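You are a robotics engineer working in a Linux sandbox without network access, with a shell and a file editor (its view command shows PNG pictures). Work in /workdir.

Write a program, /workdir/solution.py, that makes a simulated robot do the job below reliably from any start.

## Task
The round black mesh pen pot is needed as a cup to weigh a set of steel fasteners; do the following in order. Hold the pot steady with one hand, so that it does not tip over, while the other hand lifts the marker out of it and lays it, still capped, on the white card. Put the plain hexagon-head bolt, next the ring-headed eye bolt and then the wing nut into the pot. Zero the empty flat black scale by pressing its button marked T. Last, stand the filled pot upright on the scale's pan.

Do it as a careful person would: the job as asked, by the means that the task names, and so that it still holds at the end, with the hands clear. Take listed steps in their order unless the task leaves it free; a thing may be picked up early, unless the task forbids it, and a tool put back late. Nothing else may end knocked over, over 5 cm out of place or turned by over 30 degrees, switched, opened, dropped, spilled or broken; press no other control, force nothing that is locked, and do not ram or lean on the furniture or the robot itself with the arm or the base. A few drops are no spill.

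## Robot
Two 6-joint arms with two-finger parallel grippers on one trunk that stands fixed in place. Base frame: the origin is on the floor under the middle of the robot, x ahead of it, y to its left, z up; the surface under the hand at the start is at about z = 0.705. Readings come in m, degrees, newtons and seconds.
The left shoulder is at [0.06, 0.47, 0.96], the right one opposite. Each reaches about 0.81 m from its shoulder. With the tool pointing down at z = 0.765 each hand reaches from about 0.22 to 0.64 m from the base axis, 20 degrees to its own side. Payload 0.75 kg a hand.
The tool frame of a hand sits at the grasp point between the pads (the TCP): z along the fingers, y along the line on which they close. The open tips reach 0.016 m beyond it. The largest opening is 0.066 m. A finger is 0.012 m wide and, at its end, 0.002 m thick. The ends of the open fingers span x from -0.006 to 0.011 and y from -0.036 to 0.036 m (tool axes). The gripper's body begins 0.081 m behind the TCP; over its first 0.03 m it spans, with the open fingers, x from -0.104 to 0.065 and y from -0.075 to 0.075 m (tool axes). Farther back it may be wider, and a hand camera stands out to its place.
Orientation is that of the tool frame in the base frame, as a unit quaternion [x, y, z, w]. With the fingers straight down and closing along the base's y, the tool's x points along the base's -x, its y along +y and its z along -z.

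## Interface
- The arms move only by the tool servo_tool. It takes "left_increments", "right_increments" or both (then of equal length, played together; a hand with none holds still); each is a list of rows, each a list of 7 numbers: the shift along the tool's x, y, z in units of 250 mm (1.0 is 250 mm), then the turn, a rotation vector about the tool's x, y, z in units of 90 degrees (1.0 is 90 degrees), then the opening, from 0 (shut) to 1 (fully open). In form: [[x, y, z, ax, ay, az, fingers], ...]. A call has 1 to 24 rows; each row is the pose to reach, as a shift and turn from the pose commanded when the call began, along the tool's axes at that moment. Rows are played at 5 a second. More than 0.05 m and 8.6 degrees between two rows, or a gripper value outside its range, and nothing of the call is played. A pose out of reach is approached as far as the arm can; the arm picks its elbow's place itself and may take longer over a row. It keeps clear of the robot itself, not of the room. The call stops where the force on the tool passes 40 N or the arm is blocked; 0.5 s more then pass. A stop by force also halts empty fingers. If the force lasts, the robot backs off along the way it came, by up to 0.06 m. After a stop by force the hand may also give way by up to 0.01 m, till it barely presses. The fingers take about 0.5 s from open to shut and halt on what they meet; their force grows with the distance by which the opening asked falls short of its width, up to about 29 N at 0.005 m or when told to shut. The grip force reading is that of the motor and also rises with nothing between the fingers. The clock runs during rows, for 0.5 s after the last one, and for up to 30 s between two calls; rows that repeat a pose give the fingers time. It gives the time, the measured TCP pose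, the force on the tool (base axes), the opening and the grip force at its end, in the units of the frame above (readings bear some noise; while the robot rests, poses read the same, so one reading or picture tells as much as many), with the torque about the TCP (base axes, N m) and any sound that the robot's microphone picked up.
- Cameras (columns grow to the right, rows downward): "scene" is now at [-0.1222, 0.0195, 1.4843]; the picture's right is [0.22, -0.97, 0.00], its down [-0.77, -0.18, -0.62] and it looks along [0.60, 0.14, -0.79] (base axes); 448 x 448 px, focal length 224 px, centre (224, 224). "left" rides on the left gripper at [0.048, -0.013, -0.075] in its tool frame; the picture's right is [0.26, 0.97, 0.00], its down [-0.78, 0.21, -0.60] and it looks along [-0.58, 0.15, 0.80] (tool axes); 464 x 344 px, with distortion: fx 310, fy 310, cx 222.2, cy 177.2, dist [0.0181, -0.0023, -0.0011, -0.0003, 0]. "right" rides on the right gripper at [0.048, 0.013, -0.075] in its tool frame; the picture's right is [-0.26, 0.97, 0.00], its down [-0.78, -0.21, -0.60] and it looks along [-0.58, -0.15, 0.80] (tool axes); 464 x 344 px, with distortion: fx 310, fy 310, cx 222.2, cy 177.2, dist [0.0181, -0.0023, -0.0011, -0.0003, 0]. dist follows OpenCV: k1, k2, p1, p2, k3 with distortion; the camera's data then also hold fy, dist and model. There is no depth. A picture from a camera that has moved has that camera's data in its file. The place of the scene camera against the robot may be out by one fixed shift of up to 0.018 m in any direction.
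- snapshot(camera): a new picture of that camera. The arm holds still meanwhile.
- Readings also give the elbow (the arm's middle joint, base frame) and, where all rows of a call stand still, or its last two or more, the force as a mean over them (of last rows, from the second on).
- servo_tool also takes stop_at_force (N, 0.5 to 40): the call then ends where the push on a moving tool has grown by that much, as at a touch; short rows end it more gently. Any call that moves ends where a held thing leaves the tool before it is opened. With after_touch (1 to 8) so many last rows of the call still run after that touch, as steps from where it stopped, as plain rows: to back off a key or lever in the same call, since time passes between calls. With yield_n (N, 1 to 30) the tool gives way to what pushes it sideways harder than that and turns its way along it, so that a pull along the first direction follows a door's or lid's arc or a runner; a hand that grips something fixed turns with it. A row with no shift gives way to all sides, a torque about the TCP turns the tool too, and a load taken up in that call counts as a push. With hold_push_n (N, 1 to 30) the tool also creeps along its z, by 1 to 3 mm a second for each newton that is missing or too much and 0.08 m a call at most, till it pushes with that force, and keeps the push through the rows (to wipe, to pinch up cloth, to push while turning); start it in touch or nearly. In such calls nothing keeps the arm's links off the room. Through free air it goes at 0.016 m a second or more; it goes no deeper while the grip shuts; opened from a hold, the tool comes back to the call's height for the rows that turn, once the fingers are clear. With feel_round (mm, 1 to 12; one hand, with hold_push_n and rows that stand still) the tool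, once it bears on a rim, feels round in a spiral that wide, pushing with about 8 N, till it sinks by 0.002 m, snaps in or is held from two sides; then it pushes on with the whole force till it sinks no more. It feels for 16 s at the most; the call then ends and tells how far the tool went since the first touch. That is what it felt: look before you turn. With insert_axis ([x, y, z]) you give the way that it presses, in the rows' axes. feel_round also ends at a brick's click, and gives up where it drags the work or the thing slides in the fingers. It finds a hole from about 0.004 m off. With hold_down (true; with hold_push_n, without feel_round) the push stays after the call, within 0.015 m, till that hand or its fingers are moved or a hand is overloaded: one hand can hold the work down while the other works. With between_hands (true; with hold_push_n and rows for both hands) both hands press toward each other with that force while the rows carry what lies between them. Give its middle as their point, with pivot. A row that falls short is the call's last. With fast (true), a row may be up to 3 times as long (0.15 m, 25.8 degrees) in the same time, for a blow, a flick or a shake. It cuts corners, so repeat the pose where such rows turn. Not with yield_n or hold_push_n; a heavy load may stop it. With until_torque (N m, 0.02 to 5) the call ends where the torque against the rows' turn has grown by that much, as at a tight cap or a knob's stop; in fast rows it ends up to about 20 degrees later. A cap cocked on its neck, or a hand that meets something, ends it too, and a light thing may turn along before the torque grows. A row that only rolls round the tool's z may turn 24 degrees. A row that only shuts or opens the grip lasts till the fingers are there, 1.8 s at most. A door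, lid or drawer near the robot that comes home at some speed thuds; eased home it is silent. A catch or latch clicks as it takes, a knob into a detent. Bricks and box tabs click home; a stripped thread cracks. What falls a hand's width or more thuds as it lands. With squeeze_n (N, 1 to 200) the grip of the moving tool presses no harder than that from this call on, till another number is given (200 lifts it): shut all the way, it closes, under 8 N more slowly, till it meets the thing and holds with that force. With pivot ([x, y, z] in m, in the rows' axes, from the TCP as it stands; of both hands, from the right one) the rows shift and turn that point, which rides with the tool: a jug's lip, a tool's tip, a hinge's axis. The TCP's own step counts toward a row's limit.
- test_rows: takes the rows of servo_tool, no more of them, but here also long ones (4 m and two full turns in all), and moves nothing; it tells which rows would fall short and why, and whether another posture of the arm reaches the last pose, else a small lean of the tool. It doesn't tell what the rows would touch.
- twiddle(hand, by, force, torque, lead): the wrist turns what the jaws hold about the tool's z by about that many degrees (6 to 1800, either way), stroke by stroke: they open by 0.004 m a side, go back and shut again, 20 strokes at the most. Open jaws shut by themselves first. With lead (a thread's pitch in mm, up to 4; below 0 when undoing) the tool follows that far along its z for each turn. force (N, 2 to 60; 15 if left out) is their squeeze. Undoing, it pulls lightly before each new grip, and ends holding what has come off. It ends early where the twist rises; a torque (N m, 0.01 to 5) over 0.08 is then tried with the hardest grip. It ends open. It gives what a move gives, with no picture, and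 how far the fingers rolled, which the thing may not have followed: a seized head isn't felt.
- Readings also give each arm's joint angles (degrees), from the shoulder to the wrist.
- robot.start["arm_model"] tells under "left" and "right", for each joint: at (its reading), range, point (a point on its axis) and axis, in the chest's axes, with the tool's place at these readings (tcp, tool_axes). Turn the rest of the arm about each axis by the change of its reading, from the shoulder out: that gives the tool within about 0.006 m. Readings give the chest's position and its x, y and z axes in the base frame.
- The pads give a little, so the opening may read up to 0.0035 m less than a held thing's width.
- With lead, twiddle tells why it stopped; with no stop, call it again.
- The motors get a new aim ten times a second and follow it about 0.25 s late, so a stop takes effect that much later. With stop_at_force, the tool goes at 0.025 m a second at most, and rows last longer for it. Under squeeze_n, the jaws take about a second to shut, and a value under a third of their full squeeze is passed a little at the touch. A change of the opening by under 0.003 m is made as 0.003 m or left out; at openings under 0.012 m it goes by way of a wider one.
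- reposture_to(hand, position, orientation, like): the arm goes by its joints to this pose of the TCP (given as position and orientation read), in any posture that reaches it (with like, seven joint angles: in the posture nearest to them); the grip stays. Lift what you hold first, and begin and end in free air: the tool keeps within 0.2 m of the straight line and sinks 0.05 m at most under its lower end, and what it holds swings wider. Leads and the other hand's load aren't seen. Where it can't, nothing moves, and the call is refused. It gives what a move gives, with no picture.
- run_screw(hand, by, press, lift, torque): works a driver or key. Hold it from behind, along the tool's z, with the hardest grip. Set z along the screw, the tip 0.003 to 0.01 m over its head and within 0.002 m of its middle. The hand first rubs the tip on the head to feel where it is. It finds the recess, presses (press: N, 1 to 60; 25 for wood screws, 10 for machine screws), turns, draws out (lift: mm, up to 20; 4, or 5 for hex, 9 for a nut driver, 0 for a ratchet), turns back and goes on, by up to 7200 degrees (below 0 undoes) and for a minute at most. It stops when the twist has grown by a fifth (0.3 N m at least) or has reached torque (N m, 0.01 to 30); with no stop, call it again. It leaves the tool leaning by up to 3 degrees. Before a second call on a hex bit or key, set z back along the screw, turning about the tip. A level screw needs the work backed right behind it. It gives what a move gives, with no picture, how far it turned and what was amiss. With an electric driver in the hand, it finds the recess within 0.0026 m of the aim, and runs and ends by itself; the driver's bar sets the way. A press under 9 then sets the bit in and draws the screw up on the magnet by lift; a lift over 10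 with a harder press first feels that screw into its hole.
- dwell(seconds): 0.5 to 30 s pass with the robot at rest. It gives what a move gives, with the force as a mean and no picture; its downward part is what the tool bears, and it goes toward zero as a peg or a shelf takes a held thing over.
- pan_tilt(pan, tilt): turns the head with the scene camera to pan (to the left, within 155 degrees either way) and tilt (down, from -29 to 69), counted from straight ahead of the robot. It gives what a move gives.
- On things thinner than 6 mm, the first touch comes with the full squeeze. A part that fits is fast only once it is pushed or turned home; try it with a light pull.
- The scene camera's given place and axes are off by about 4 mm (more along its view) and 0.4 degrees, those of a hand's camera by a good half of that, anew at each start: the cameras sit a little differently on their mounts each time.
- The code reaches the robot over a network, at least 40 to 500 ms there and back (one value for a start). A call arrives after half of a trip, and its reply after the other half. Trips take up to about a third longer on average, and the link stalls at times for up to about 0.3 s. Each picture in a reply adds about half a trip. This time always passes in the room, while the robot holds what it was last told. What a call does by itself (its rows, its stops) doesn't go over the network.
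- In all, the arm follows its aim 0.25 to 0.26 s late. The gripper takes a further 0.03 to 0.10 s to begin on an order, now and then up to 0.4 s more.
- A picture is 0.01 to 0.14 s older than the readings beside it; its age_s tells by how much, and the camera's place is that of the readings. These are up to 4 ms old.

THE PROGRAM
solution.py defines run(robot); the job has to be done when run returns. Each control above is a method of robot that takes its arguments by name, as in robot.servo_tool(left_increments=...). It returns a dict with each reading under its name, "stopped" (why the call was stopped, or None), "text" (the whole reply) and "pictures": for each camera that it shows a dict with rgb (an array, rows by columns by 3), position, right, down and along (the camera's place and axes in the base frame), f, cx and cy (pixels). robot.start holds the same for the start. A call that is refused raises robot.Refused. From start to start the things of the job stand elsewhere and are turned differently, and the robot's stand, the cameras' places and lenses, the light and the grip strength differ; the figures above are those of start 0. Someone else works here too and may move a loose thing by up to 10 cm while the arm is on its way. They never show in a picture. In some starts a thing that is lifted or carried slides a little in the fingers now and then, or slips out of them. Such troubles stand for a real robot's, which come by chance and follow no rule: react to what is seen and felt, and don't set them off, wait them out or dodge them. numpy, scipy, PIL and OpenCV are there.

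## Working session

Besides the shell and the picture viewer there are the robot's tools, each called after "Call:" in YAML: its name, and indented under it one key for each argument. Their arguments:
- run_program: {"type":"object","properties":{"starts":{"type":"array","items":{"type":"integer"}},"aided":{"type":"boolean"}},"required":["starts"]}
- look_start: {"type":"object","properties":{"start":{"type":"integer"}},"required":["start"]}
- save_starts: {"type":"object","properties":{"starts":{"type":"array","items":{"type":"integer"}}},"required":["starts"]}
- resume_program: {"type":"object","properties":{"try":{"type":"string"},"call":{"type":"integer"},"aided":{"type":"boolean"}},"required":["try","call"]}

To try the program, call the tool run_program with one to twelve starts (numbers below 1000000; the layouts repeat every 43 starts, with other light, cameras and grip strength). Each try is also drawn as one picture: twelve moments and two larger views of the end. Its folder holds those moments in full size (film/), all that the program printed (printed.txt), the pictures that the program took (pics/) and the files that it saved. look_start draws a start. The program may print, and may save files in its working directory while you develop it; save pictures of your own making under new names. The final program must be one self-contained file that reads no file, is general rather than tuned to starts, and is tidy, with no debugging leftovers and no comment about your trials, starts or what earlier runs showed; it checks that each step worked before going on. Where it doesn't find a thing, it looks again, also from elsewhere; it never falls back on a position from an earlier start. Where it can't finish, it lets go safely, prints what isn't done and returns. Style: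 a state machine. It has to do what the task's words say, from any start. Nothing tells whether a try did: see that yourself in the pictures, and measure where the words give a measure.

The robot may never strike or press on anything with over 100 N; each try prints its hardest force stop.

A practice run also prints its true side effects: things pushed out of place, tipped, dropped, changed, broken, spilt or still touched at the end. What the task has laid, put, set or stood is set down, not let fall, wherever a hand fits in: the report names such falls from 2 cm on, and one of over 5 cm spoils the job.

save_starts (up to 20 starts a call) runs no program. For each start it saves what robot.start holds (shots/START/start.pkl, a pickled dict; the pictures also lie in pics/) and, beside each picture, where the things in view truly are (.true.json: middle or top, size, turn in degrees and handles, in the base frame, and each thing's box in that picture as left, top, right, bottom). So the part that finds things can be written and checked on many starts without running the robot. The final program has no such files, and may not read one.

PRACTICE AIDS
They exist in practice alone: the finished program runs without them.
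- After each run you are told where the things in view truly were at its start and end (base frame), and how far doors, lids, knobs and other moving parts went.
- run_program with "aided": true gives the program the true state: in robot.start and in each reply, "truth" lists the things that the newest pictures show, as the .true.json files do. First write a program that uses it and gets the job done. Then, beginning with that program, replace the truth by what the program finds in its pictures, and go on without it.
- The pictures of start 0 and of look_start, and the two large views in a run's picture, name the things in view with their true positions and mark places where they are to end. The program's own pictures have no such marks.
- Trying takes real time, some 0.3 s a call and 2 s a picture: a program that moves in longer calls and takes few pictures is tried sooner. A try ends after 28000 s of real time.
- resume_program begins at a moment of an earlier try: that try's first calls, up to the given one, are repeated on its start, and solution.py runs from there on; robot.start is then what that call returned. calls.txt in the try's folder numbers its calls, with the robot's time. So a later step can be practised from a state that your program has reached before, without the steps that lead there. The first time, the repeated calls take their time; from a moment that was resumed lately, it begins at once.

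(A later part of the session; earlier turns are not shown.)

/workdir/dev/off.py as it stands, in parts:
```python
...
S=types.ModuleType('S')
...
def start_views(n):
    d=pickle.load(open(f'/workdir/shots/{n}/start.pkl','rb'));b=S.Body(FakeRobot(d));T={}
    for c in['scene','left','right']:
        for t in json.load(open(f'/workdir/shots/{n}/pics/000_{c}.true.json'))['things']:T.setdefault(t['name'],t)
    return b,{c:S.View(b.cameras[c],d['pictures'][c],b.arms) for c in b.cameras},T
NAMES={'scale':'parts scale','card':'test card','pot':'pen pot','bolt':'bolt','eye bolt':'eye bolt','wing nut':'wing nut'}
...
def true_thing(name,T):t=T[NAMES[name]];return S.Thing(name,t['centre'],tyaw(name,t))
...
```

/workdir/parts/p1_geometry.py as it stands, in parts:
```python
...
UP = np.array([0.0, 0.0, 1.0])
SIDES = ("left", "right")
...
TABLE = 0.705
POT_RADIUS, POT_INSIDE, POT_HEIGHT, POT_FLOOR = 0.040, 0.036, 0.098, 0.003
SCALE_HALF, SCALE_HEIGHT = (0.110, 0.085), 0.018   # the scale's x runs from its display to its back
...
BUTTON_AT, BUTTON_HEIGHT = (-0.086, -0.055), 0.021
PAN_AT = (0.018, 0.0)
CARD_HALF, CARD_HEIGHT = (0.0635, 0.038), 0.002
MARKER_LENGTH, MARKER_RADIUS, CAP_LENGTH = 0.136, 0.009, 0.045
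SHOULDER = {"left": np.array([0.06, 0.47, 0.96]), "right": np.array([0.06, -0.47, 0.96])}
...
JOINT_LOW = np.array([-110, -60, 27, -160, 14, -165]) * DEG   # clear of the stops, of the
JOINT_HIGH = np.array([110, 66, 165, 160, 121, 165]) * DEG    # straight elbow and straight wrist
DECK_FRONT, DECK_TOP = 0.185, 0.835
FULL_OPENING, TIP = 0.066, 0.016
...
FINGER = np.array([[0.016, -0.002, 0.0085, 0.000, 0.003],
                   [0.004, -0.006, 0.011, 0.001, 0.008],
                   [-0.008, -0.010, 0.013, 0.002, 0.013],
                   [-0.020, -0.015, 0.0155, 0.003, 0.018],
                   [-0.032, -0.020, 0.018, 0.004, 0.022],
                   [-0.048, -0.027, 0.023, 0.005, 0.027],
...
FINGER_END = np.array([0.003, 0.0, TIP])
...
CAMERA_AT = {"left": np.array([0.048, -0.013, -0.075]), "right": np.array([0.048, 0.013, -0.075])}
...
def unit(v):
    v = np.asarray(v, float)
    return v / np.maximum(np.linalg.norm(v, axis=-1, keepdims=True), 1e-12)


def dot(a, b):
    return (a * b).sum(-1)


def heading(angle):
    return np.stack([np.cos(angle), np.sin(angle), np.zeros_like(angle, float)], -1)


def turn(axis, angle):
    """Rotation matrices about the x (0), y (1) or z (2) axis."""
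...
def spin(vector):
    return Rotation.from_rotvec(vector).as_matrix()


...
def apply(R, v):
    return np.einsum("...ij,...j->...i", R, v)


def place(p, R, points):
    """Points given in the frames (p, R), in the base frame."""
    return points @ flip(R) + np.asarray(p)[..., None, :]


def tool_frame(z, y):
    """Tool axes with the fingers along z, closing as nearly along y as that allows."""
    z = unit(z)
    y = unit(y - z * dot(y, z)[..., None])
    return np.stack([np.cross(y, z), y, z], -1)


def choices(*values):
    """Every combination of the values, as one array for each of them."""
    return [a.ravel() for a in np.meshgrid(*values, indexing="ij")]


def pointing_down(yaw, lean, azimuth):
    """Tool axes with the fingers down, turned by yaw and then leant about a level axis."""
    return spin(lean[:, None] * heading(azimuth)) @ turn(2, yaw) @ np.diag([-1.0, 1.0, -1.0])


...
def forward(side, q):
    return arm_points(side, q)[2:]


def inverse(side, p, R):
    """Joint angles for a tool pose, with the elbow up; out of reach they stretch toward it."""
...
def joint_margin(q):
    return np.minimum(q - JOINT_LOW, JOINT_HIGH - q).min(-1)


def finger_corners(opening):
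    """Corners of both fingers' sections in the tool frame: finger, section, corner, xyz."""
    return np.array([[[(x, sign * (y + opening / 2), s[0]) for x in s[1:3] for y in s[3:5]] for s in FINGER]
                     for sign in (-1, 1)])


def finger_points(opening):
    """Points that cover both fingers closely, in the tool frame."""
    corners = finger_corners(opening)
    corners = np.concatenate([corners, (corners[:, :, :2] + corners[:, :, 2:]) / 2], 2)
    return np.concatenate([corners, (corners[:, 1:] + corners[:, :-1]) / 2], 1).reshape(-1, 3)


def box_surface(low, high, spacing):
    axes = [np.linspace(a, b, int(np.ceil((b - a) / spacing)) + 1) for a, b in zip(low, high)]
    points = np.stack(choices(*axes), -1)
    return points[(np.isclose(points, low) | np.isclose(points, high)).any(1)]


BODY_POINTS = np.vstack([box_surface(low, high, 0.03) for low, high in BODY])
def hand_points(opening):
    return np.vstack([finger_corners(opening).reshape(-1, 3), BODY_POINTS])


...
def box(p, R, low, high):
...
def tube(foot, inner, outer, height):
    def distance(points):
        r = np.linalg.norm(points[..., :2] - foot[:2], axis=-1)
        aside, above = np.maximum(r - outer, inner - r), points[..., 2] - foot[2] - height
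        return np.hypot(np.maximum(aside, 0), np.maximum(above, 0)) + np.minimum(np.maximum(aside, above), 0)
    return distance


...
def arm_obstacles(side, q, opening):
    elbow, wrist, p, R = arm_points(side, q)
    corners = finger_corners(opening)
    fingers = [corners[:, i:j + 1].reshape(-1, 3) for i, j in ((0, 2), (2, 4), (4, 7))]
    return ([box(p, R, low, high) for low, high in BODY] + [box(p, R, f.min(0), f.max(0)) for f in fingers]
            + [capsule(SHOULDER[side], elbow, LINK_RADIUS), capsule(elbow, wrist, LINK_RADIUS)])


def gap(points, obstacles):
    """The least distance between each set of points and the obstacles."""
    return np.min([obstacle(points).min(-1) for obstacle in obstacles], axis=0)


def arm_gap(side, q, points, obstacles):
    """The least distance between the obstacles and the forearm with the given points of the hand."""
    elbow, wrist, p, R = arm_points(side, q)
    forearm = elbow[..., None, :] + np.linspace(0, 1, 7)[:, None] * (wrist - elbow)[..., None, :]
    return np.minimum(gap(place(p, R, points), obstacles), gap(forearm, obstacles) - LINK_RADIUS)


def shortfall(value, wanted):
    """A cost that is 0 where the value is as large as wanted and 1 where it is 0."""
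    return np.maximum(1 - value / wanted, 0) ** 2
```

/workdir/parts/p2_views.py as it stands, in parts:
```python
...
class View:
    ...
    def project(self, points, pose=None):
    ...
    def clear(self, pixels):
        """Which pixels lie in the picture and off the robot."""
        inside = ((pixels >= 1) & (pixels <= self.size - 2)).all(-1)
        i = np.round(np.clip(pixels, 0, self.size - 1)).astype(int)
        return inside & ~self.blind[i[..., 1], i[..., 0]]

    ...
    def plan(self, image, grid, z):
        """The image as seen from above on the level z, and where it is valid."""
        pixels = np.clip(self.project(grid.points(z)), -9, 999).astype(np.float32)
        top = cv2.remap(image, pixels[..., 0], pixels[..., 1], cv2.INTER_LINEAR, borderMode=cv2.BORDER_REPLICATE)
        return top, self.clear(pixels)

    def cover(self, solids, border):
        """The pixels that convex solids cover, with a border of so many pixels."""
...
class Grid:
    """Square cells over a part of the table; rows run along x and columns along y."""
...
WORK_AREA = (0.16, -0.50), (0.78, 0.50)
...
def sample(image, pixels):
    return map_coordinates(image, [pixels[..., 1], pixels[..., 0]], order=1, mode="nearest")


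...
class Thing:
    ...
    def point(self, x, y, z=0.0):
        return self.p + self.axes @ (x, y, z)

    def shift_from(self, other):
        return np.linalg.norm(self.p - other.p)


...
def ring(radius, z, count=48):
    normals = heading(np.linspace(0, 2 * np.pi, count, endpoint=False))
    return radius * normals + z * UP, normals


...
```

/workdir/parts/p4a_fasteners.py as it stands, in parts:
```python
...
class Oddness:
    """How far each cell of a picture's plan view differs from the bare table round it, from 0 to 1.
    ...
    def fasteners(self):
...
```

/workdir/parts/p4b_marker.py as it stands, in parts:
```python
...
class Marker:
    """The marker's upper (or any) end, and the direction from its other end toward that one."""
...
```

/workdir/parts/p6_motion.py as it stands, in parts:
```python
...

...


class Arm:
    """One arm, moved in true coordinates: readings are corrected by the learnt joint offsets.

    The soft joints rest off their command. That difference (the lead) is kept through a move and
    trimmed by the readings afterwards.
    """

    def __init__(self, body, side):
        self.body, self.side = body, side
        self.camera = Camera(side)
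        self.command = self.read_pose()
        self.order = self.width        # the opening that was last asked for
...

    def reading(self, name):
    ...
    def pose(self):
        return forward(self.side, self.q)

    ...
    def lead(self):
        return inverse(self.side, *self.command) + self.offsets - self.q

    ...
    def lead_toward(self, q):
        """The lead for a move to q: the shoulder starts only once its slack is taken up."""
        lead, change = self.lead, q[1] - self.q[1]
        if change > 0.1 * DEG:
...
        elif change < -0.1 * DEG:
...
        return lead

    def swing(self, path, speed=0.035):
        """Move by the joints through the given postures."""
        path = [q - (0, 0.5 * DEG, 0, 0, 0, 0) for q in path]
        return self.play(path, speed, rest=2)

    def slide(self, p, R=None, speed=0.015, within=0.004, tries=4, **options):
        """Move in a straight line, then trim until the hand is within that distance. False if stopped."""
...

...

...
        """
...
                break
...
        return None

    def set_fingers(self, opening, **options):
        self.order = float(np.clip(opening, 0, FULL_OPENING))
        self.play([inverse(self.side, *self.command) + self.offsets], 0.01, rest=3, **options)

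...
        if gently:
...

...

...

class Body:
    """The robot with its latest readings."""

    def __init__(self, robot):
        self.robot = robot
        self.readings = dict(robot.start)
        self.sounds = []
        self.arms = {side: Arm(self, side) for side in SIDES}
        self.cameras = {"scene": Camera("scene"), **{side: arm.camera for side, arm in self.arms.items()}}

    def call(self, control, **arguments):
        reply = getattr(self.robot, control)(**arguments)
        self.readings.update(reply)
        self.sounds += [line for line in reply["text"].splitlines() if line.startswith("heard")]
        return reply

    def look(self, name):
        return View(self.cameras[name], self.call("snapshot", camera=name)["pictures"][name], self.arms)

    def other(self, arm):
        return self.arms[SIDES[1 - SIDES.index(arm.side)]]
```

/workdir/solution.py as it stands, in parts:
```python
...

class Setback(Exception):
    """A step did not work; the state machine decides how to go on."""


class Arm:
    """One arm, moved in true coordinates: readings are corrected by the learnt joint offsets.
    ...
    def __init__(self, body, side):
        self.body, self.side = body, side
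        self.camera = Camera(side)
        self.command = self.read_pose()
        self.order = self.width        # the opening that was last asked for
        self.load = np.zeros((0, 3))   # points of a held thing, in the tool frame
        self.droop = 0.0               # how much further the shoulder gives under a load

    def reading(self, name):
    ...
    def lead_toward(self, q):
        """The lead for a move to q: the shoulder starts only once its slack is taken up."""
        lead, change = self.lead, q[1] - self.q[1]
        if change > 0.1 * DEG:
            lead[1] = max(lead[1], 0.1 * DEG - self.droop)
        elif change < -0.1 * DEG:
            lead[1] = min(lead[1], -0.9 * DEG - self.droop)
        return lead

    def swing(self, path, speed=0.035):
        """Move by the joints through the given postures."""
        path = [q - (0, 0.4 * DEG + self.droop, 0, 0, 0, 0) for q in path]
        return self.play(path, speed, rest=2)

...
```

```bash
cd /workdir; cat > parts/p5a_bench.py <<'E'

# ---------------------------------------------------------------------------------------------
# What is known of the table
# ---------------------------------------------------------------------------------------------

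class Clutter:
    """Other things on the table: all space that stands on it and was never seen against bare table."""

    def __init__(self):
        self.grid = Grid(np.subtract(WORK_AREA[0], 0.05), np.add(WORK_AREA[1], 0.05), 0.01)
        self.cells = np.stack([self.grid.points(TABLE + 0.005 + 0.01 * k) for k in range(12)], 2)
        self.seen, self.bare = np.zeros((2, *self.cells.shape[:3]), int)
        self.field = np.ones(self.seen.shape)

    def carve(self, view):
        smooth = cv2.medianBlur(view.rgb, 5)
        bare = (smooth / np.percentile(smooth[~view.blind], 75, axis=0)).min(2) > 0.5
        pixels = view.project(self.cells)
        seen = view.clear(pixels)
        self.seen += seen
        self.bare += seen & (sample(bare.astype(np.float32), pixels) > 0.5)

    def settle(self, known):
        """Work out the distances, leaving out the space in and near the known obstacles."""
        unclear = self.bare < np.where(self.seen > 4, 2, 1)
        unclear[gap(self.cells[:, :, :1, None], known)[..., 0] < 0.02] = False
        unclear[..., 0] = cv2.morphologyEx(unclear[..., 0].astype(np.uint8), cv2.MORPH_OPEN, np.ones((3, 3)))
        solid = np.pad(np.cumprod(unclear, axis=2), ((1, 1), (1, 1), (0, 6)))
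        self.field = 0.01 * (distance_transform_edt(solid == 0) - 0.5)[1:-1, 1:-1]

    def __call__(self, points):
        index = np.moveaxis((points - self.cells[0, 0, 0]) / 0.01, -1, 0)
        return map_coordinates(self.field, index, order=1, mode="nearest")


class Bench:
    """The latest places of the things, the clues to the fasteners, and what has not been seen yet."""

    def __init__(self):
        self.things = {}
        self.marker = None
        self.clues = []
        self.clutter = Clutter()
        self.grid = Grid(*WORK_AREA, 0.02)
        self.unseen = np.ones(self.grid.shape)

    def obstacle(self, name):
        thing = self.things[name]
        if name == "pot":
            return tube(thing.p, -1.0, POT_RADIUS, POT_HEIGHT)
        corners = np.vstack(SHAPES[name]) if name in SHAPES else np.array([(*SCALE_HALF, SCALE_HEIGHT)])
        return box(thing.p, thing.axes, -corners.max(0), corners.max(0))

    def obstacles(self, without=()):
        found = [self.obstacle(name) for name in self.things if name not in ("card", *without)]
        return found + ([self.marker.obstacle()] if self.marker and "marker" not in without else [])

    def hidden(self, view):
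        """The pixels in which known things could be taken for a fastener."""
        solids = [rod(self.marker.top, self.marker.point(MARKER_LENGTH), MARKER_RADIUS)] if self.marker else []
        if pot := self.things.get("pot"):
            solids.append(rod(pot.p, pot.p + POT_HEIGHT * UP, POT_RADIUS + 0.002, 16))
        if scale := self.things.get("scale"):
            solids.append(place(scale.p, scale.axes, box_surface((*np.negative(SCALE_HALF), 0), (*SCALE_HALF, 0.02), 1)))
        if card := self.things.get("card"):
            corners = [card.point(*np.multiply(CARD_HALF, signs) * 0.93) for signs in itertools.product((-1, 1), (-1, 1))]
            solids += [rod(corner, corner + CARD_HEIGHT * UP, 0.014) for corner in corners]
        return view.cover(solids, 3)

    def take_in(self, view):
        """Learn what a picture tells of clutter and fasteners. Gives the fasteners in it."""
        self.clutter.carve(view)
        self.clutter.settle([self.obstacle(name) for name in ("pot", "scale") if name in self.things])
        if view.camera.name not in SIDES:
            return []
        hidden, eye = self.hidden(view), view.pose()[0]
        cells = self.grid.points(TABLE)
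        pixels = view.project(cells[..., None, :] + ring(0.03, 0.0, 6)[0])
        shown = (view.clear(pixels) & (sample(hidden.astype(np.float32), pixels) == 0)).all(-1)
        self.unseen[shown & (unit(eye - cells)[..., 2] > 0.68)] *= 0.1
        found = Oddness(view, Grid(*WORK_AREA, 0.001), hidden).fasteners()
        self.clues += found
        return found

    def clue(self, name, certain=True):
        """The latest clue to a fastener: one that showed all of it, or else the best glimpse."""
        clues = [c for c in self.clues if c.name == name]
        if certain:
            return next((c for c in reversed(clues) if c.whole and c.score >= 0.7), None)
        return max(clues, key=lambda c: c.score, default=None)

    def forget(self, thing):
        """The thing is no longer where it was: the table round that place has to be seen anew."""
        self.things.pop(thing.name, None)
        self.clues = [c for c in self.clues if c.name != thing.name or c.shift_from(thing) > 0.03]
        self.unseen[np.linalg.norm(self.grid.points(TABLE) - thing.p, axis=-1) < 0.16] = 1.0

    def next_to_search(self, centre, radius):
        """The middle of the part of the table that is likeliest to show something new."""
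        cells = self.grid.points(TABLE)
        in_reach = np.min([np.linalg.norm(cells[..., :2] - s[:2], axis=-1) for s in SHOULDER.values()], 0) < 0.76
        near = np.exp(-(np.linalg.norm(cells - centre, axis=-1) / radius) ** 2 / 2)
        free = np.where(self.clutter(cells + 0.005 * UP) > 0, 1.0, 0.2)
        weights = gaussian_filter(self.unseen * near * in_reach * free * (cells[..., 0] > DECK_FRONT + 0.02), 2.0)
        best = np.unravel_index(weights.argmax(), weights.shape)
        self.unseen[np.linalg.norm(cells - cells[best], axis=-1) < 0.07] *= 0.4
        return cells[best]
E
cat > parts/p5b_plans.py <<'E'

# ---------------------------------------------------------------------------------------------
# Planning: each plan is the cheapest of many candidate postures that are in reach and clear
# ---------------------------------------------------------------------------------------------

class Setback(Exception):
    """A step did not work; the state machine decides how to go on."""


Plan = namedtuple("Plan", "cost side p R")   # a tool pose for one hand

OPEN_SIGHT = unit([-0.42, 0, 0.91])    # where a camera sees best, in tool axes, with the fingers open
FULL_SIGHT = unit([-0.27, 0, 0.96])    # and with something between them
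JOINT_WEIGHT = np.array([2, 2, 2, 0.7, 1, 0.5])
NO_LOAD = np.zeros((0, 3))


def travel(a, b):
    return np.linalg.norm((a - b) * JOINT_WEIGHT, axis=-1)


class Space:
    """What one arm has to keep clear of. Its fingers, though nothing else, may meet what is `touched`."""

    def __init__(self, side, obstacles, clutter, touched=()):
        self.side, self.obstacles, self.clutter, self.touched = side, list(obstacles), clutter, list(touched)

    def cost(self, p, R, opening, base=0.0, load=NO_LOAD, room=0.025, keep=400):
        """The base cost plus how cramped each pose is; infinite where it is impossible or not among the best."""
        q = inverse(self.side, p, R)
        margin = joint_margin(q)
        cost = np.where(margin > 0, base + 2 * shortfall(margin, 12 * DEG), np.inf)
        order = np.argsort(cost)[:np.isfinite(cost).sum()]
        result = np.full(len(q), np.inf)
        for chosen in np.array_split(order, len(order) // keep + 1) if len(order) else []:
            if result.min() + 1 < cost[chosen[0]]:
                break
            body = arm_gap(self.side, q[chosen], BODY_POINTS, self.obstacles + self.touched)
            fingers = gap(place(p[chosen], R[chosen], np.vstack([finger_points(opening), load])), self.obstacles)
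            crowded = self.clutter(place(p[chosen], R[chosen], hand_points(opening))).min(-1)
            cramp = 8 * shortfall(body, room) + 8 * shortfall(fingers, room / 2) + 3 * shortfall(crowded, 0.025)
            result[chosen] = np.where((body > room / 3) & (fingers > room / 10), cost[chosen] + cramp, np.inf)
        return result

    def best(self, p, R, cost, what):
        if not np.isfinite(cost).any():
            raise Setback(f"the {self.side} hand has no way to {what}")
        i = cost.argmin()
        return Plan(cost[i], self.side, p[i], R[i])


def reach_cost(side, p, R):
    """The cost of a pose in free air, by its joints alone."""
    margin = joint_margin(inverse(side, p, R))
    return np.where(margin > 0, shortfall(margin, 10 * DEG), np.inf)


def look_poses(side, target, distances, leans, sight):
    """Tool poses in which a hand's camera sees the target, and the directions from it to the camera."""
    distance, lean, azimuth, roll = choices(distances, np.multiply(leans, DEG), np.arange(0, 360, 30) * DEG,
                                            np.arange(0, 360, 20) * DEG)
    back = np.cos(lean)[:, None] * UP + np.sin(lean)[:, None] * heading(azimuth)
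    R = tool_frame(-back, heading(roll)) @ tool_frame(sight, np.eye(3)[1]).T
    p = target + distance[:, None] * back - R @ CAMERA_AT[side]
    usable = np.isfinite(reach_cost(side, p, R)) & ((lean > 0) | (azimuth == 0))
    return p[usable], R[usable], back[usable]


def plan_look(arm, space, target, radius, distances, screens, shunned=()):
    """A pose from which the camera sees all within radius of the target, past the screening obstacles,
    as steeply as may be and not from the shunned directions."""
    p, R, back = look_poses(arm.side, target, distances, (0, 12, 24, 34, 44), FULL_SIGHT if arm.held else OPEN_SIGHT)
    if not len(p):
        raise Setback(f"the {arm.side} hand cannot get near enough to look")
    eye, aims = p + R @ CAMERA_AT[arm.side], np.vstack([target, target + ring(radius, 0.0, 4)[0]])
    rays = aims[:, None] + np.linspace(0.04, 1, 17)[:, None] * (eye[:, None] - aims)[:, :, None]
    base = (0.25 * travel(inverse(arm.side, p, R), arm.q) + 6 * (1 - back[:, 2])
            + 4 * np.linalg.norm(eye - target, axis=-1) + 2 * (gap(rays, screens) < 0.008).sum(-1)
            + 0.4 * (space.clutter(rays).min(-1) < 0).sum(-1))
    for direction in shunned:
        base += 6 * shortfall(np.linalg.norm(back - direction, axis=-1), 40 * DEG)
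    return space.best(p, R, space.cost(p, R, max(arm.order, arm.width), base, arm.load, room=0.05), "look")


def plan_route(arm, goal, space, wanted=0.035):
    """Postures through which the arm gets to the goal: straight, or raised or drawn in on the way."""
    start, points, obstacles = arm.q, arm.points(), space.obstacles + space.touched
    end_gaps = arm_gap(arm.side, np.array([start, goal]), points, obstacles)
    raised = [np.array([0, -up, bend, 0, 0, 0]) * DEG for up, bend in ((0, 0), (7, 0), (16, 0), (28, 0), (35, 25))]
    best, best_cost = None, np.inf
    for first, last in sorted(itertools.product(raised, raised), key=lambda pair: np.abs(pair).sum()):
        path = np.array([start, *np.clip([start + first, goal + last], JOINT_LOW, JOINT_HIGH), goal])
        length = travel(path[1:], path[:-1])
        if length.sum() >= best_cost:
            continue
        fine = np.vstack([np.linspace(a, b, 2 + int(n / 0.06)) for a, b, n in zip(path, path[1:], length)])
        p, R = forward(arm.side, fine)
        needed = np.minimum(wanted, np.min(end_gaps + 0.3 * np.linalg.norm(p[:, None] - p[[0, -1]], axis=-1), 1))
        lack = np.max(needed - arm_gap(arm.side, fine, points, obstacles))
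        cost = length.sum() + 300 * max(lack - 0.003, 0) + 3 * shortfall(space.clutter(place(p, R, points)).min(), 0.03)
        if lack < 0.02 and cost < best_cost:
            best, best_cost = path[1:], cost
    if best is None:
        raise Setback(f"the {arm.side} arm has no clear way")
    return best


# How each thing that lies on the table is gripped: where along it with what cost, the height and
# thickness there, the opening to come with, the best pitch (wrist toward its x) and the cost of others.
Grip = namedtuple("Grip", "spots height thickness opening pitch fussiness")
GRIPS = {"bolt": Grip({0.010: 0.0}, 0.0065, 0.010, 0.026, 22 * DEG, 0.5),
         "eye bolt": Grip({0.021: 0.0, 0.011: 0.3}, 0.004, 0.008, 0.024, 33 * DEG, 1.0),
         "wing nut": Grip({0.0: 0.0}, 0.005, 0.012, 0.028, 0.0, 0.5),
         "marker": Grip({0.0: 0.0}, 0.009, 0.018, 0.036, 0.0, 1.5)}
HOVER = 0.035


def grip_plans(space, thing):
    """The best ways to grip a thing that lies on the table with the fingertips, each with another pitch."""
    grip = GRIPS[thing.name]
    spot, pitch, roll, skew, facing = choices(list(grip.spots), np.arange(-44, 45, 11) * DEG,
                                              np.arange(-36, 37, 6) * DEG, np.arange(-24, 25, 12) * DEG, (-1, 1))
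    along = heading(thing.yaw + skew)
    R = spin(roll[:, None] * along) @ tool_frame(-np.cos(pitch)[:, None] * UP - np.sin(pitch)[:, None] * along,
                                                 facing[:, None] * np.cross(UP, along))
    ends = finger_corners(grip.thickness)[:, 0].reshape(-1, 3) - FINGER_END
    end_height = -place(np.zeros(3), R, ends)[..., 2].min(-1)
    end = thing.p + spot[:, None] * heading(thing.yaw) + grip.height * UP
    p = end + ((end_height - grip.height) / R[:, 2, 2])[:, None] * R[..., 2] - R @ FINGER_END
    base = (np.vectorize(grip.spots.get)(spot) + grip.fussiness * np.abs(pitch - grip.pitch) / (30 * DEG)
            + (roll / (grip.thickness * 1500 * DEG)) ** 2 + 0.5 * (skew / (24 * DEG)) ** 2
            + (pitch / (40 * DEG)) ** 6 + reach_cost(space.side, p + 0.08 * UP, R))
    cost = space.cost(p, R, grip.opening, base)
    best = [np.where(pitch == value, cost, np.inf).argmin() for value in np.unique(pitch[np.isfinite(cost)])]
    return sorted((Plan(cost[i], space.side, p[i], R[i]) for i in best), key=lambda plan: plan.cost)


def held_points(thing, p, R):
    """Where a fastener's corners are in the tool frame, once the fingers have shut on it and lined it up."""
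    along = unit(np.cross(R[:, 1], UP))
    along *= np.sign(along @ heading(thing.yaw))
    spot = (p + R @ FINGER_END - thing.p) @ heading(thing.yaw)
    middle = thing.p + spot * (heading(thing.yaw) - along)
    points = (place(middle, np.stack([along, np.cross(UP, along), UP], -1), np.vstack(SHAPES[thing.name])) - p) @ R
    return points - (0, (points[:, 1].min() + points[:, 1].max()) / 2, 0)


def plan_insertion(space, pot, load, opening):
    """The pose that brings the load deepest into the pot, with the fingers free to open that far."""
    R = pointing_down(*choices(np.arange(0, 360, 20) * DEG, np.array([1, 10, 20, 30, 40]) * DEG,
                               np.arange(0, 360, 30) * DEG))
    R = R[np.isfinite(reach_cost(space.side, pot.p + POT_HEIGHT * UP, R))]
    middle, points = (load.min(0) + load.max(0)) / 2, np.vstack([load, finger_points(opening)])
    poses = []
    for share in (0.0, 0.4, 0.7, 0.85, 1.0):
        anchor = share * middle + (1 - share) * np.array([0, 0, -0.012])
        around = place(np.zeros(3), R, points - anchor)
        radius = np.linalg.norm(around[..., :2], axis=-1)
        level = np.where(np.abs(radius - POT_RADIUS + 0.002) < 0.009, POT_HEIGHT + 0.007, 0.03)
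        level[:, :len(load)] = 0.025
        height = (level - around[..., 2]).max(1)
        play = POT_INSIDE - radius[:, :len(load)].max(1)
        fall = height + R[:, 2] @ (middle - anchor)
        base = 40 * fall + 4 * shortfall(play, 0.008) + 3 * shortfall(POT_HEIGHT - fall, 0.03)
        poses.append((pot.p + height[:, None] * UP - R @ anchor, R, np.where(play > 0.002, base, np.inf)))
    p, R, base = (np.concatenate(column) for column in zip(*poses))
    base = base + reach_cost(space.side, p + 0.11 * UP, R)
    return space.best(p, R, space.cost(p, R, opening, base, room=0.02), "reach into the pot")


def plan_press(space, scale):
    yaw, lean, azimuth = choices(np.arange(0, 360, 20) * DEG, np.array([1, 12, 24, 34]) * DEG, np.arange(0, 360, 30) * DEG)
    R = pointing_down(yaw, lean, azimuth)
    p = scale.point(*BUTTON_AT, BUTTON_HEIGHT) + 0.005 * np.sin(lean)[:, None] * UP - R @ FINGER_END
    base = (lean / (15 * DEG)) ** 2 + 0.3 * np.abs(inverse(space.side, p, R)[:, 5]) + reach_cost(space.side, p + 0.08 * UP, R)
    return space.best(p, R, space.cost(p, R, 0.0, base), "reach the button")


PINCH_OPENING = 0.028


def pinch_poses(space, pot, depth):
    """Poses with one finger in the pot and one outside, their tips that deep; with costs and bearings."""
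    bearing, tilt, facing = choices(np.arange(0, 360, 12) * DEG, np.arange(-48, 49, 8) * DEG, (-1, 1))
    outward, onward = heading(bearing), heading(bearing + np.pi / 2)
    R = tool_frame(np.sin(tilt)[:, None] * onward - np.cos(tilt)[:, None] * UP, facing[:, None] * outward)
    # The stretch of the flat finger that meets the round wall is centred on the pinch's bearing.
    z = np.linspace(TIP, -0.04, 57)
    edges = np.vstack([np.c_[np.interp(-z, -FINGER[:, 0], FINGER[:, k]), 0 * z, z] for k in (1, 2)]) - FINGER_END
    edges = place(np.zeros(3), R, edges)
    ahead = np.where(edges[..., 2] < depth, dot(edges, onward[:, None]), np.nan)
    low, high = np.nanmin(ahead, 1), np.nanmax(ahead, 1)
    radius = (POT_RADIUS + np.sqrt(POT_INSIDE ** 2 - np.minimum((high - low) / 2, 0.03) ** 2)) / 2
    p = (pot.p + radius[:, None] * outward - ((low + high) / 2)[:, None] * onward + (POT_HEIGHT - depth) * UP
         - R @ FINGER_END)
    base = (tilt / (28 * DEG)) ** 2 + reach_cost(space.side, p + 0.08 * UP, R)
    return p, R, space.cost(p, R, PINCH_OPENING, base, keep=1000), bearing


def carry_poses(space, pot, scale, p, R):
    """For pinches of the pot, the best poses that stand it on the scale's pan, and their costs."""
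    yaw, nearer = choices(np.arange(-75, 76, 15) * DEG, (0.0, 0.015))
    pan = scale.point(*PAN_AT, SCALE_HEIGHT)
    goal = pan + nearer[:, None] * unit((SHOULDER[space.side] - pan) * (1, 1, 0))

    def carried(share, lift):
        swivel = turn(2, share * yaw)
        return pot.p + share * (goal - pot.p) + lift * UP + apply(swivel, (p - pot.p)[:, None]), swivel @ R[:, None]

    base = (yaw / (60 * DEG)) ** 2 + 30 * nearer + sum(reach_cost(space.side, *carried(s, 0.06)) for s in (0.33, 0.66, 1))
    base = base + reach_cost(space.side, *carried(1, 0))
    rows, best = np.arange(len(p)), base.argmin(1)
    p, R = (values[rows, best] for values in carried(1, 0))
    return p, R, space.cost(p, R, PINCH_OPENING, base[rows, best], keep=1000)


MARKER_OPENING = 0.042
MARKER_PAD = np.array([0.003, 0.0, 0.009])   # where the marker's axis crosses the pads
MARKER_LIFT = 0.125


def laying_poses(space, card, middle, axis):
    """Poses that lay a marker, held with this middle and axis in the tool frame, on the card; with costs."""
    skew, half, roll = choices(np.arange(-45, 46, 15) * DEG, (0, np.pi), np.arange(-36, 37, 12) * DEG)
    along = heading(card.yaw + skew + half)
    R = spin(roll[:, None] * along) @ tool_frame(along, UP) @ tool_frame(axis, -UP).T
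    p = card.p + (CARD_HEIGHT + MARKER_RADIUS) * UP - R @ middle
    base = (skew / (22 * DEG)) ** 2 + (roll / (22 * DEG)) ** 2 + reach_cost(space.side, p + 0.08 * UP, R)
    return p, R, space.cost(p, R, 0.036, base)


def taking_options(space, table_space, marker, card):
    """Ways to take the marker by its cap and lay it on the card: their costs and the poses along each.

    The poses are: before the grip, the grip, half lifted, lifted, over the card, on the card.
    """
    angle, bearing, facing = choices(np.arange(45, 96, 10) * DEG, np.arange(0, 360, 12) * DEG, (-1, 1))
    aside = heading(bearing) @ tool_frame(marker.axis, np.eye(3)[1]).T
    z = -np.cos(angle)[:, None] * marker.axis - np.sin(angle)[:, None] * aside
    R = tool_frame(z, facing[:, None] * np.cross(marker.axis, aside))
    p = marker.point(0.016) - R @ MARKER_PAD
    lift = MARKER_LIFT * unit(marker.axis + UP)
    path = np.stack([p - 0.045 * z + 0.015 * UP, p, p + lift / 2, p + lift], 1)
    base = ((angle - 75 * DEG) / (35 * DEG)) ** 2 + 1.5 * (1 + z[:, 2]) + reach_cost(space.side, path, R[:, None]).sum(1)
    cost = space.cost(p, R, MARKER_OPENING, base, keep=1000)
    options, layings = [], {}
    for i in np.argsort(cost)[:min(np.isfinite(cost).sum(), 60)]:
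        if (angle[i], facing[i]) not in layings:
            layings[angle[i], facing[i]] = laying_poses(table_space, card, (marker.middle - p[i]) @ R[i], marker.axis @ R[i])
        lay_p, lay_R, lay_cost = layings[angle[i], facing[i]]
        for k in {lay_cost.argmin(), np.where(dot(lay_R[..., 0], lay_R[lay_cost.argmin(), :, 0]) < 0, lay_cost, np.inf).argmin()}:
            if np.isfinite(lay_cost[k]):
                options.append((cost[i] + lay_cost[k], np.vstack([path[i], lay_p[k] + 0.06 * UP, lay_p[k]]),
                                np.stack([R[i]] * 4 + [lay_R[k]] * 2)))
    if not options:
        raise Setback(f"the {space.side} hand has no way to take the marker to the card")
    return [np.array(column) for column in zip(*options)]


def plan_hold(space, pot, taker, options):
    """The pinch that steadies the pot and leaves the most room for the other hand's options."""
    p, R, cost, _ = pinch_poses(space, pot, 0.015)
    taker_cost, *poses = options
    q, total = inverse(taker, *poses), np.full(len(p), np.inf)
    for i in np.argsort(cost)[:min(np.isfinite(cost).sum(), 40)]:
        hopeful = cost[i] + taker_cost < total.min()
        if hopeful.any():
            holder = arm_obstacles(space.side, inverse(space.side, p[i], R[i]), 0.01)
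            room = arm_gap(taker, q[hopeful], hand_points(MARKER_OPENING), holder).min(1)
            total[i] = cost[i] + np.where(room > 0.015, taker_cost[hopeful] + 8 * shortfall(room, 0.06), np.inf).min()
    return space.best(p, R, total, "hold the pot beside the other hand")
E
git init -q 2>/dev/null; mv parts/p5_plans.py dev/old_p5.py; python3 - <<'E'
p='/workdir/parts/p6_motion.py';s=open(p).read()
s=s.replace('''class Setback(Exception):
    """A step did not work; the state machine decides how to go on."""


''','')
s=s.replace('''        self.load = np.zeros((0, 3))   # points of a held thing, in the tool frame
        self.droop = 0.0               # how much further the shoulder gives under a load
''','''        self.held = None               # the name of what the fingers hold
        self.load = NO_LOAD            # and its corners, in the tool frame
        self.taken_at = None           # the pose in which it was gripped
''')
s=s.replace("lead[1] = max(lead[1], 0.1 * DEG - self.droop)","lead[1] = max(lead[1], 0.3 * DEG)").replace("lead[1] = min(lead[1], -0.9 * DEG - self.droop)","lead[1] = min(lead[1], -1.2 * DEG)")
s=s.replace("q - (0, 0.4 * DEG + self.droop, 0, 0, 0, 0)","q - (0, 0.5 * DEG, 0, 0, 0, 0)")
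a=s.index("    def set_fingers");b=s.index("class Body")
s=s[:a]+'''    def lower(self, p, R, above=0.006, below=0.008, press=0.001):
        """Come down in small steps onto something that is expected in this pose.

        Gives the height over that pose at which the hand came to bear, or None if it met nothing.
        """
        self.slide(p + above * UP, R, speed=0.01, tries=1)
        stalls, free_lead = 0, self.lead
        for _ in range(int((above + below) / STEP) + 5):
            height = self.pose[0][2] - p[2]
            if height < -below:
                break
            if not self.slide(p + (height - STEP) * UP, R, tries=0):
                return self.pose[0][2] - p[2]
            if height - (self.pose[0][2] - p[2]) > STEP / 3:
                stalls, free_lead = 0, self.lead
            elif (stalls := stalls + 1) > (height > STEP):
                self.play([inverse(self.side, self.pose[0] - press * UP, R) + free_lead], 0.01)
                return height
        return None

    def set_fingers(self, opening, **options):
        self.order = float(np.clip(opening, 0, FULL_OPENING))
        self.play([inverse(self.side, *self.command) + self.offsets], 0.01, rest=3, **options)

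    def grip(self, name, gently=False):
        """Shut the fingers on a thing; True if their width then fits it."""
        if gently:
            self.set_fingers(0, squeeze_n=6)
        self.set_fingers(0, squeeze_n=200)
        self.held, self.taken_at = name, self.pose
        return self.holds()

    def holds(self):
        """Whether the thing that was gripped is still between the fingers."""
        if self.held and not GRIP_WIDTHS[self.held][0] < self.width < GRIP_WIDTHS[self.held][1]:
            self.held, self.load = None, NO_LOAD
        return self.held is not None

    def release(self, wider):
        self.held, self.load = None, NO_LOAD
        self.set_fingers(self.width + wider)


'''+s[b:]
s=s.replace('''class Arm:
''','''STEP = 0.003
GRIP_WIDTHS = {"pot": (0.002, 0.015), "marker": (0.012, 0.024), "bolt": (0.005, 0.021), "eye bolt": (0.003, 0.012),
               "wing nut": (0.001, 0.022)}


class Arm:
''')
open(p,'w').write(s)
E
rm -rf .git; cat > dev/t9.py <<'E'
"""offline planner test on true layouts"""
from off import *
import time
DEG=S.DEG
def world(n):
    b,V,T=start_views(n);B=S.Bench()
    for k in NAMES:
        if NAMES[k] in T:B.things[k]=true_thing(k,T)
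    a=B.things['scale'].yaw+np.pi;u=S.unit(np.r_[np.cos(a)*.407,np.sin(a)*.407,.9135]);pot=B.things['pot']
    B.marker=S.Marker(pot.p+[np.cos(a)*.04,np.sin(a)*.04,.1316],u,1)
    sc=B.things['scale'];clut=[S.box(pot.p,sc.axes,(0.01,-.42,0),(.25,-.19,.1)),S.box(pot.p,sc.axes,(.12,.18,0),(.41,.55,.035))]
    B.clutter=lambda P:np.min([c(P) for c in clut],0)
    return b,B
def tilt(R):return int(np.degrees(np.arccos(-R[2,2])))
for n in map(int,sys.argv[1:]) if sys.argv[1:] else range(43):
    b,B=world(n);pot,card,scale=[B.things[k] for k in('pot','card','scale')];t0=time.time();o=['%2d'%n]
    wall=S.tube(pot.p,S.POT_INSIDE,S.POT_RADIUS,S.POT_HEIGHT)
    def sp(side,*touch):return S.Space(side,[S.DECK]+B.obstacles(touch)+[S.table_top]*('table' not in touch),B.clutter,[S.table_top]+[B.obstacle('pot')]*('pot' in touch))
    P=[]
    for h,t in(S.SIDES,S.SIDES[::-1]):
        try:
            opt=S.taking_options(sp(t,'marker'),sp(t,'marker','table'),B.marker,card);P.append((S.plan_hold(sp(h,'pot'),pot,t,opt),opt))
        except S.Setback as e:pass
    if P:p,opt=min(P,key=lambda x:x[0].cost);o.append('hold %s %4.1f t%2d'%(p.side[0],p.cost,tilt(p.R)))
    else:o.append('hold NONE')
    B.marker=None
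    for k in S.FASTENERS:
        if k not in B.things:o.append(' '*24);continue
        best=None;f=B.things[k]
        for g in sorted([g for s in S.SIDES for g in S.grip_plans(sp(s,k,'table'),f)],key=lambda g:g.cost)[:4]:
            load=S.held_points(f,g.p,g.R)
            try:i=S.plan_insertion(sp(g.side,k,'pot'),pot,load,S.GRIPS[k].thickness+.008)
            except S.Setback:continue
            if not best or g.cost+i.cost<best[0].cost+best[1].cost:best=g,i,load
        if best:g,i,load=best;o.append('%s %3.1f t%2d r%2d %3.1f z%2d'%(g.side[0],g.cost,tilt(g.R),abs(np.degrees(np.arcsin(g.R[2,1]))),i.cost,(S.place(i.p,i.R,load)[:,2].mean()-.705)*1e3))
        else:o.append('NONE')
        del B.things[k]
    C=[]
    for s in S.SIDES:
        p,R,c,_=S.pinch_poses(sp(s,'pot'),pot,.022);k=np.isfinite(c)
        if k.any():p2,R2,c2=S.carry_poses(sp(s,'pot'),pot,scale,p[k],R[k]);j=(c[k]+c2).argmin();C.append(((c[k]+c2)[j],s[0],tilt(R[k][j])))
    o.append('carry %.1f %s t%d'%min(C));o.append('T %.1f'%S.plan_press(sp('left','scale'),scale).cost)
    print(' | '.join(o),'%.0fs'%(time.time()-t0))
E
cd dev; timeout 550 python3 t9.py 0 1 2 12 27
```

```text
 0 | hold l 10.8 t23 | r 0.2 t10 r 0 4.1 z76 | l 0.7 t32 r 0 2.4 z42 | l 0.4 t21 r 0 3.8 z78 | carry 0.0 l t0 | T 0.0 6s
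 1 | hold NONE | r 0.0 t21 r 0 5.3 z80 | r 0.5 t32 r 0 3.7 z54 | l 2.3 t20 r18 3.4 z76 | carry 0.0 l t0 | T 0.1 2s
 2 | hold NONE | r 0.3 t22 r 6 3.0 z67 | r 7.9 t16 r11 4.5 z67 | r 4.6 t39 r24 3.3 z73 | carry 5.0 l t48 | T 0.0 4s
12 | hold NONE |                          | r 5.0 t34 r12 5.9 z111 | r 4.0 t26 r24 3.1 z72 | carry 1.2 r t23 | T 0.0 3s
27 | hold NONE |                          | NONE | NONE | carry 0.0 l t0 | T 0.0 2s
```

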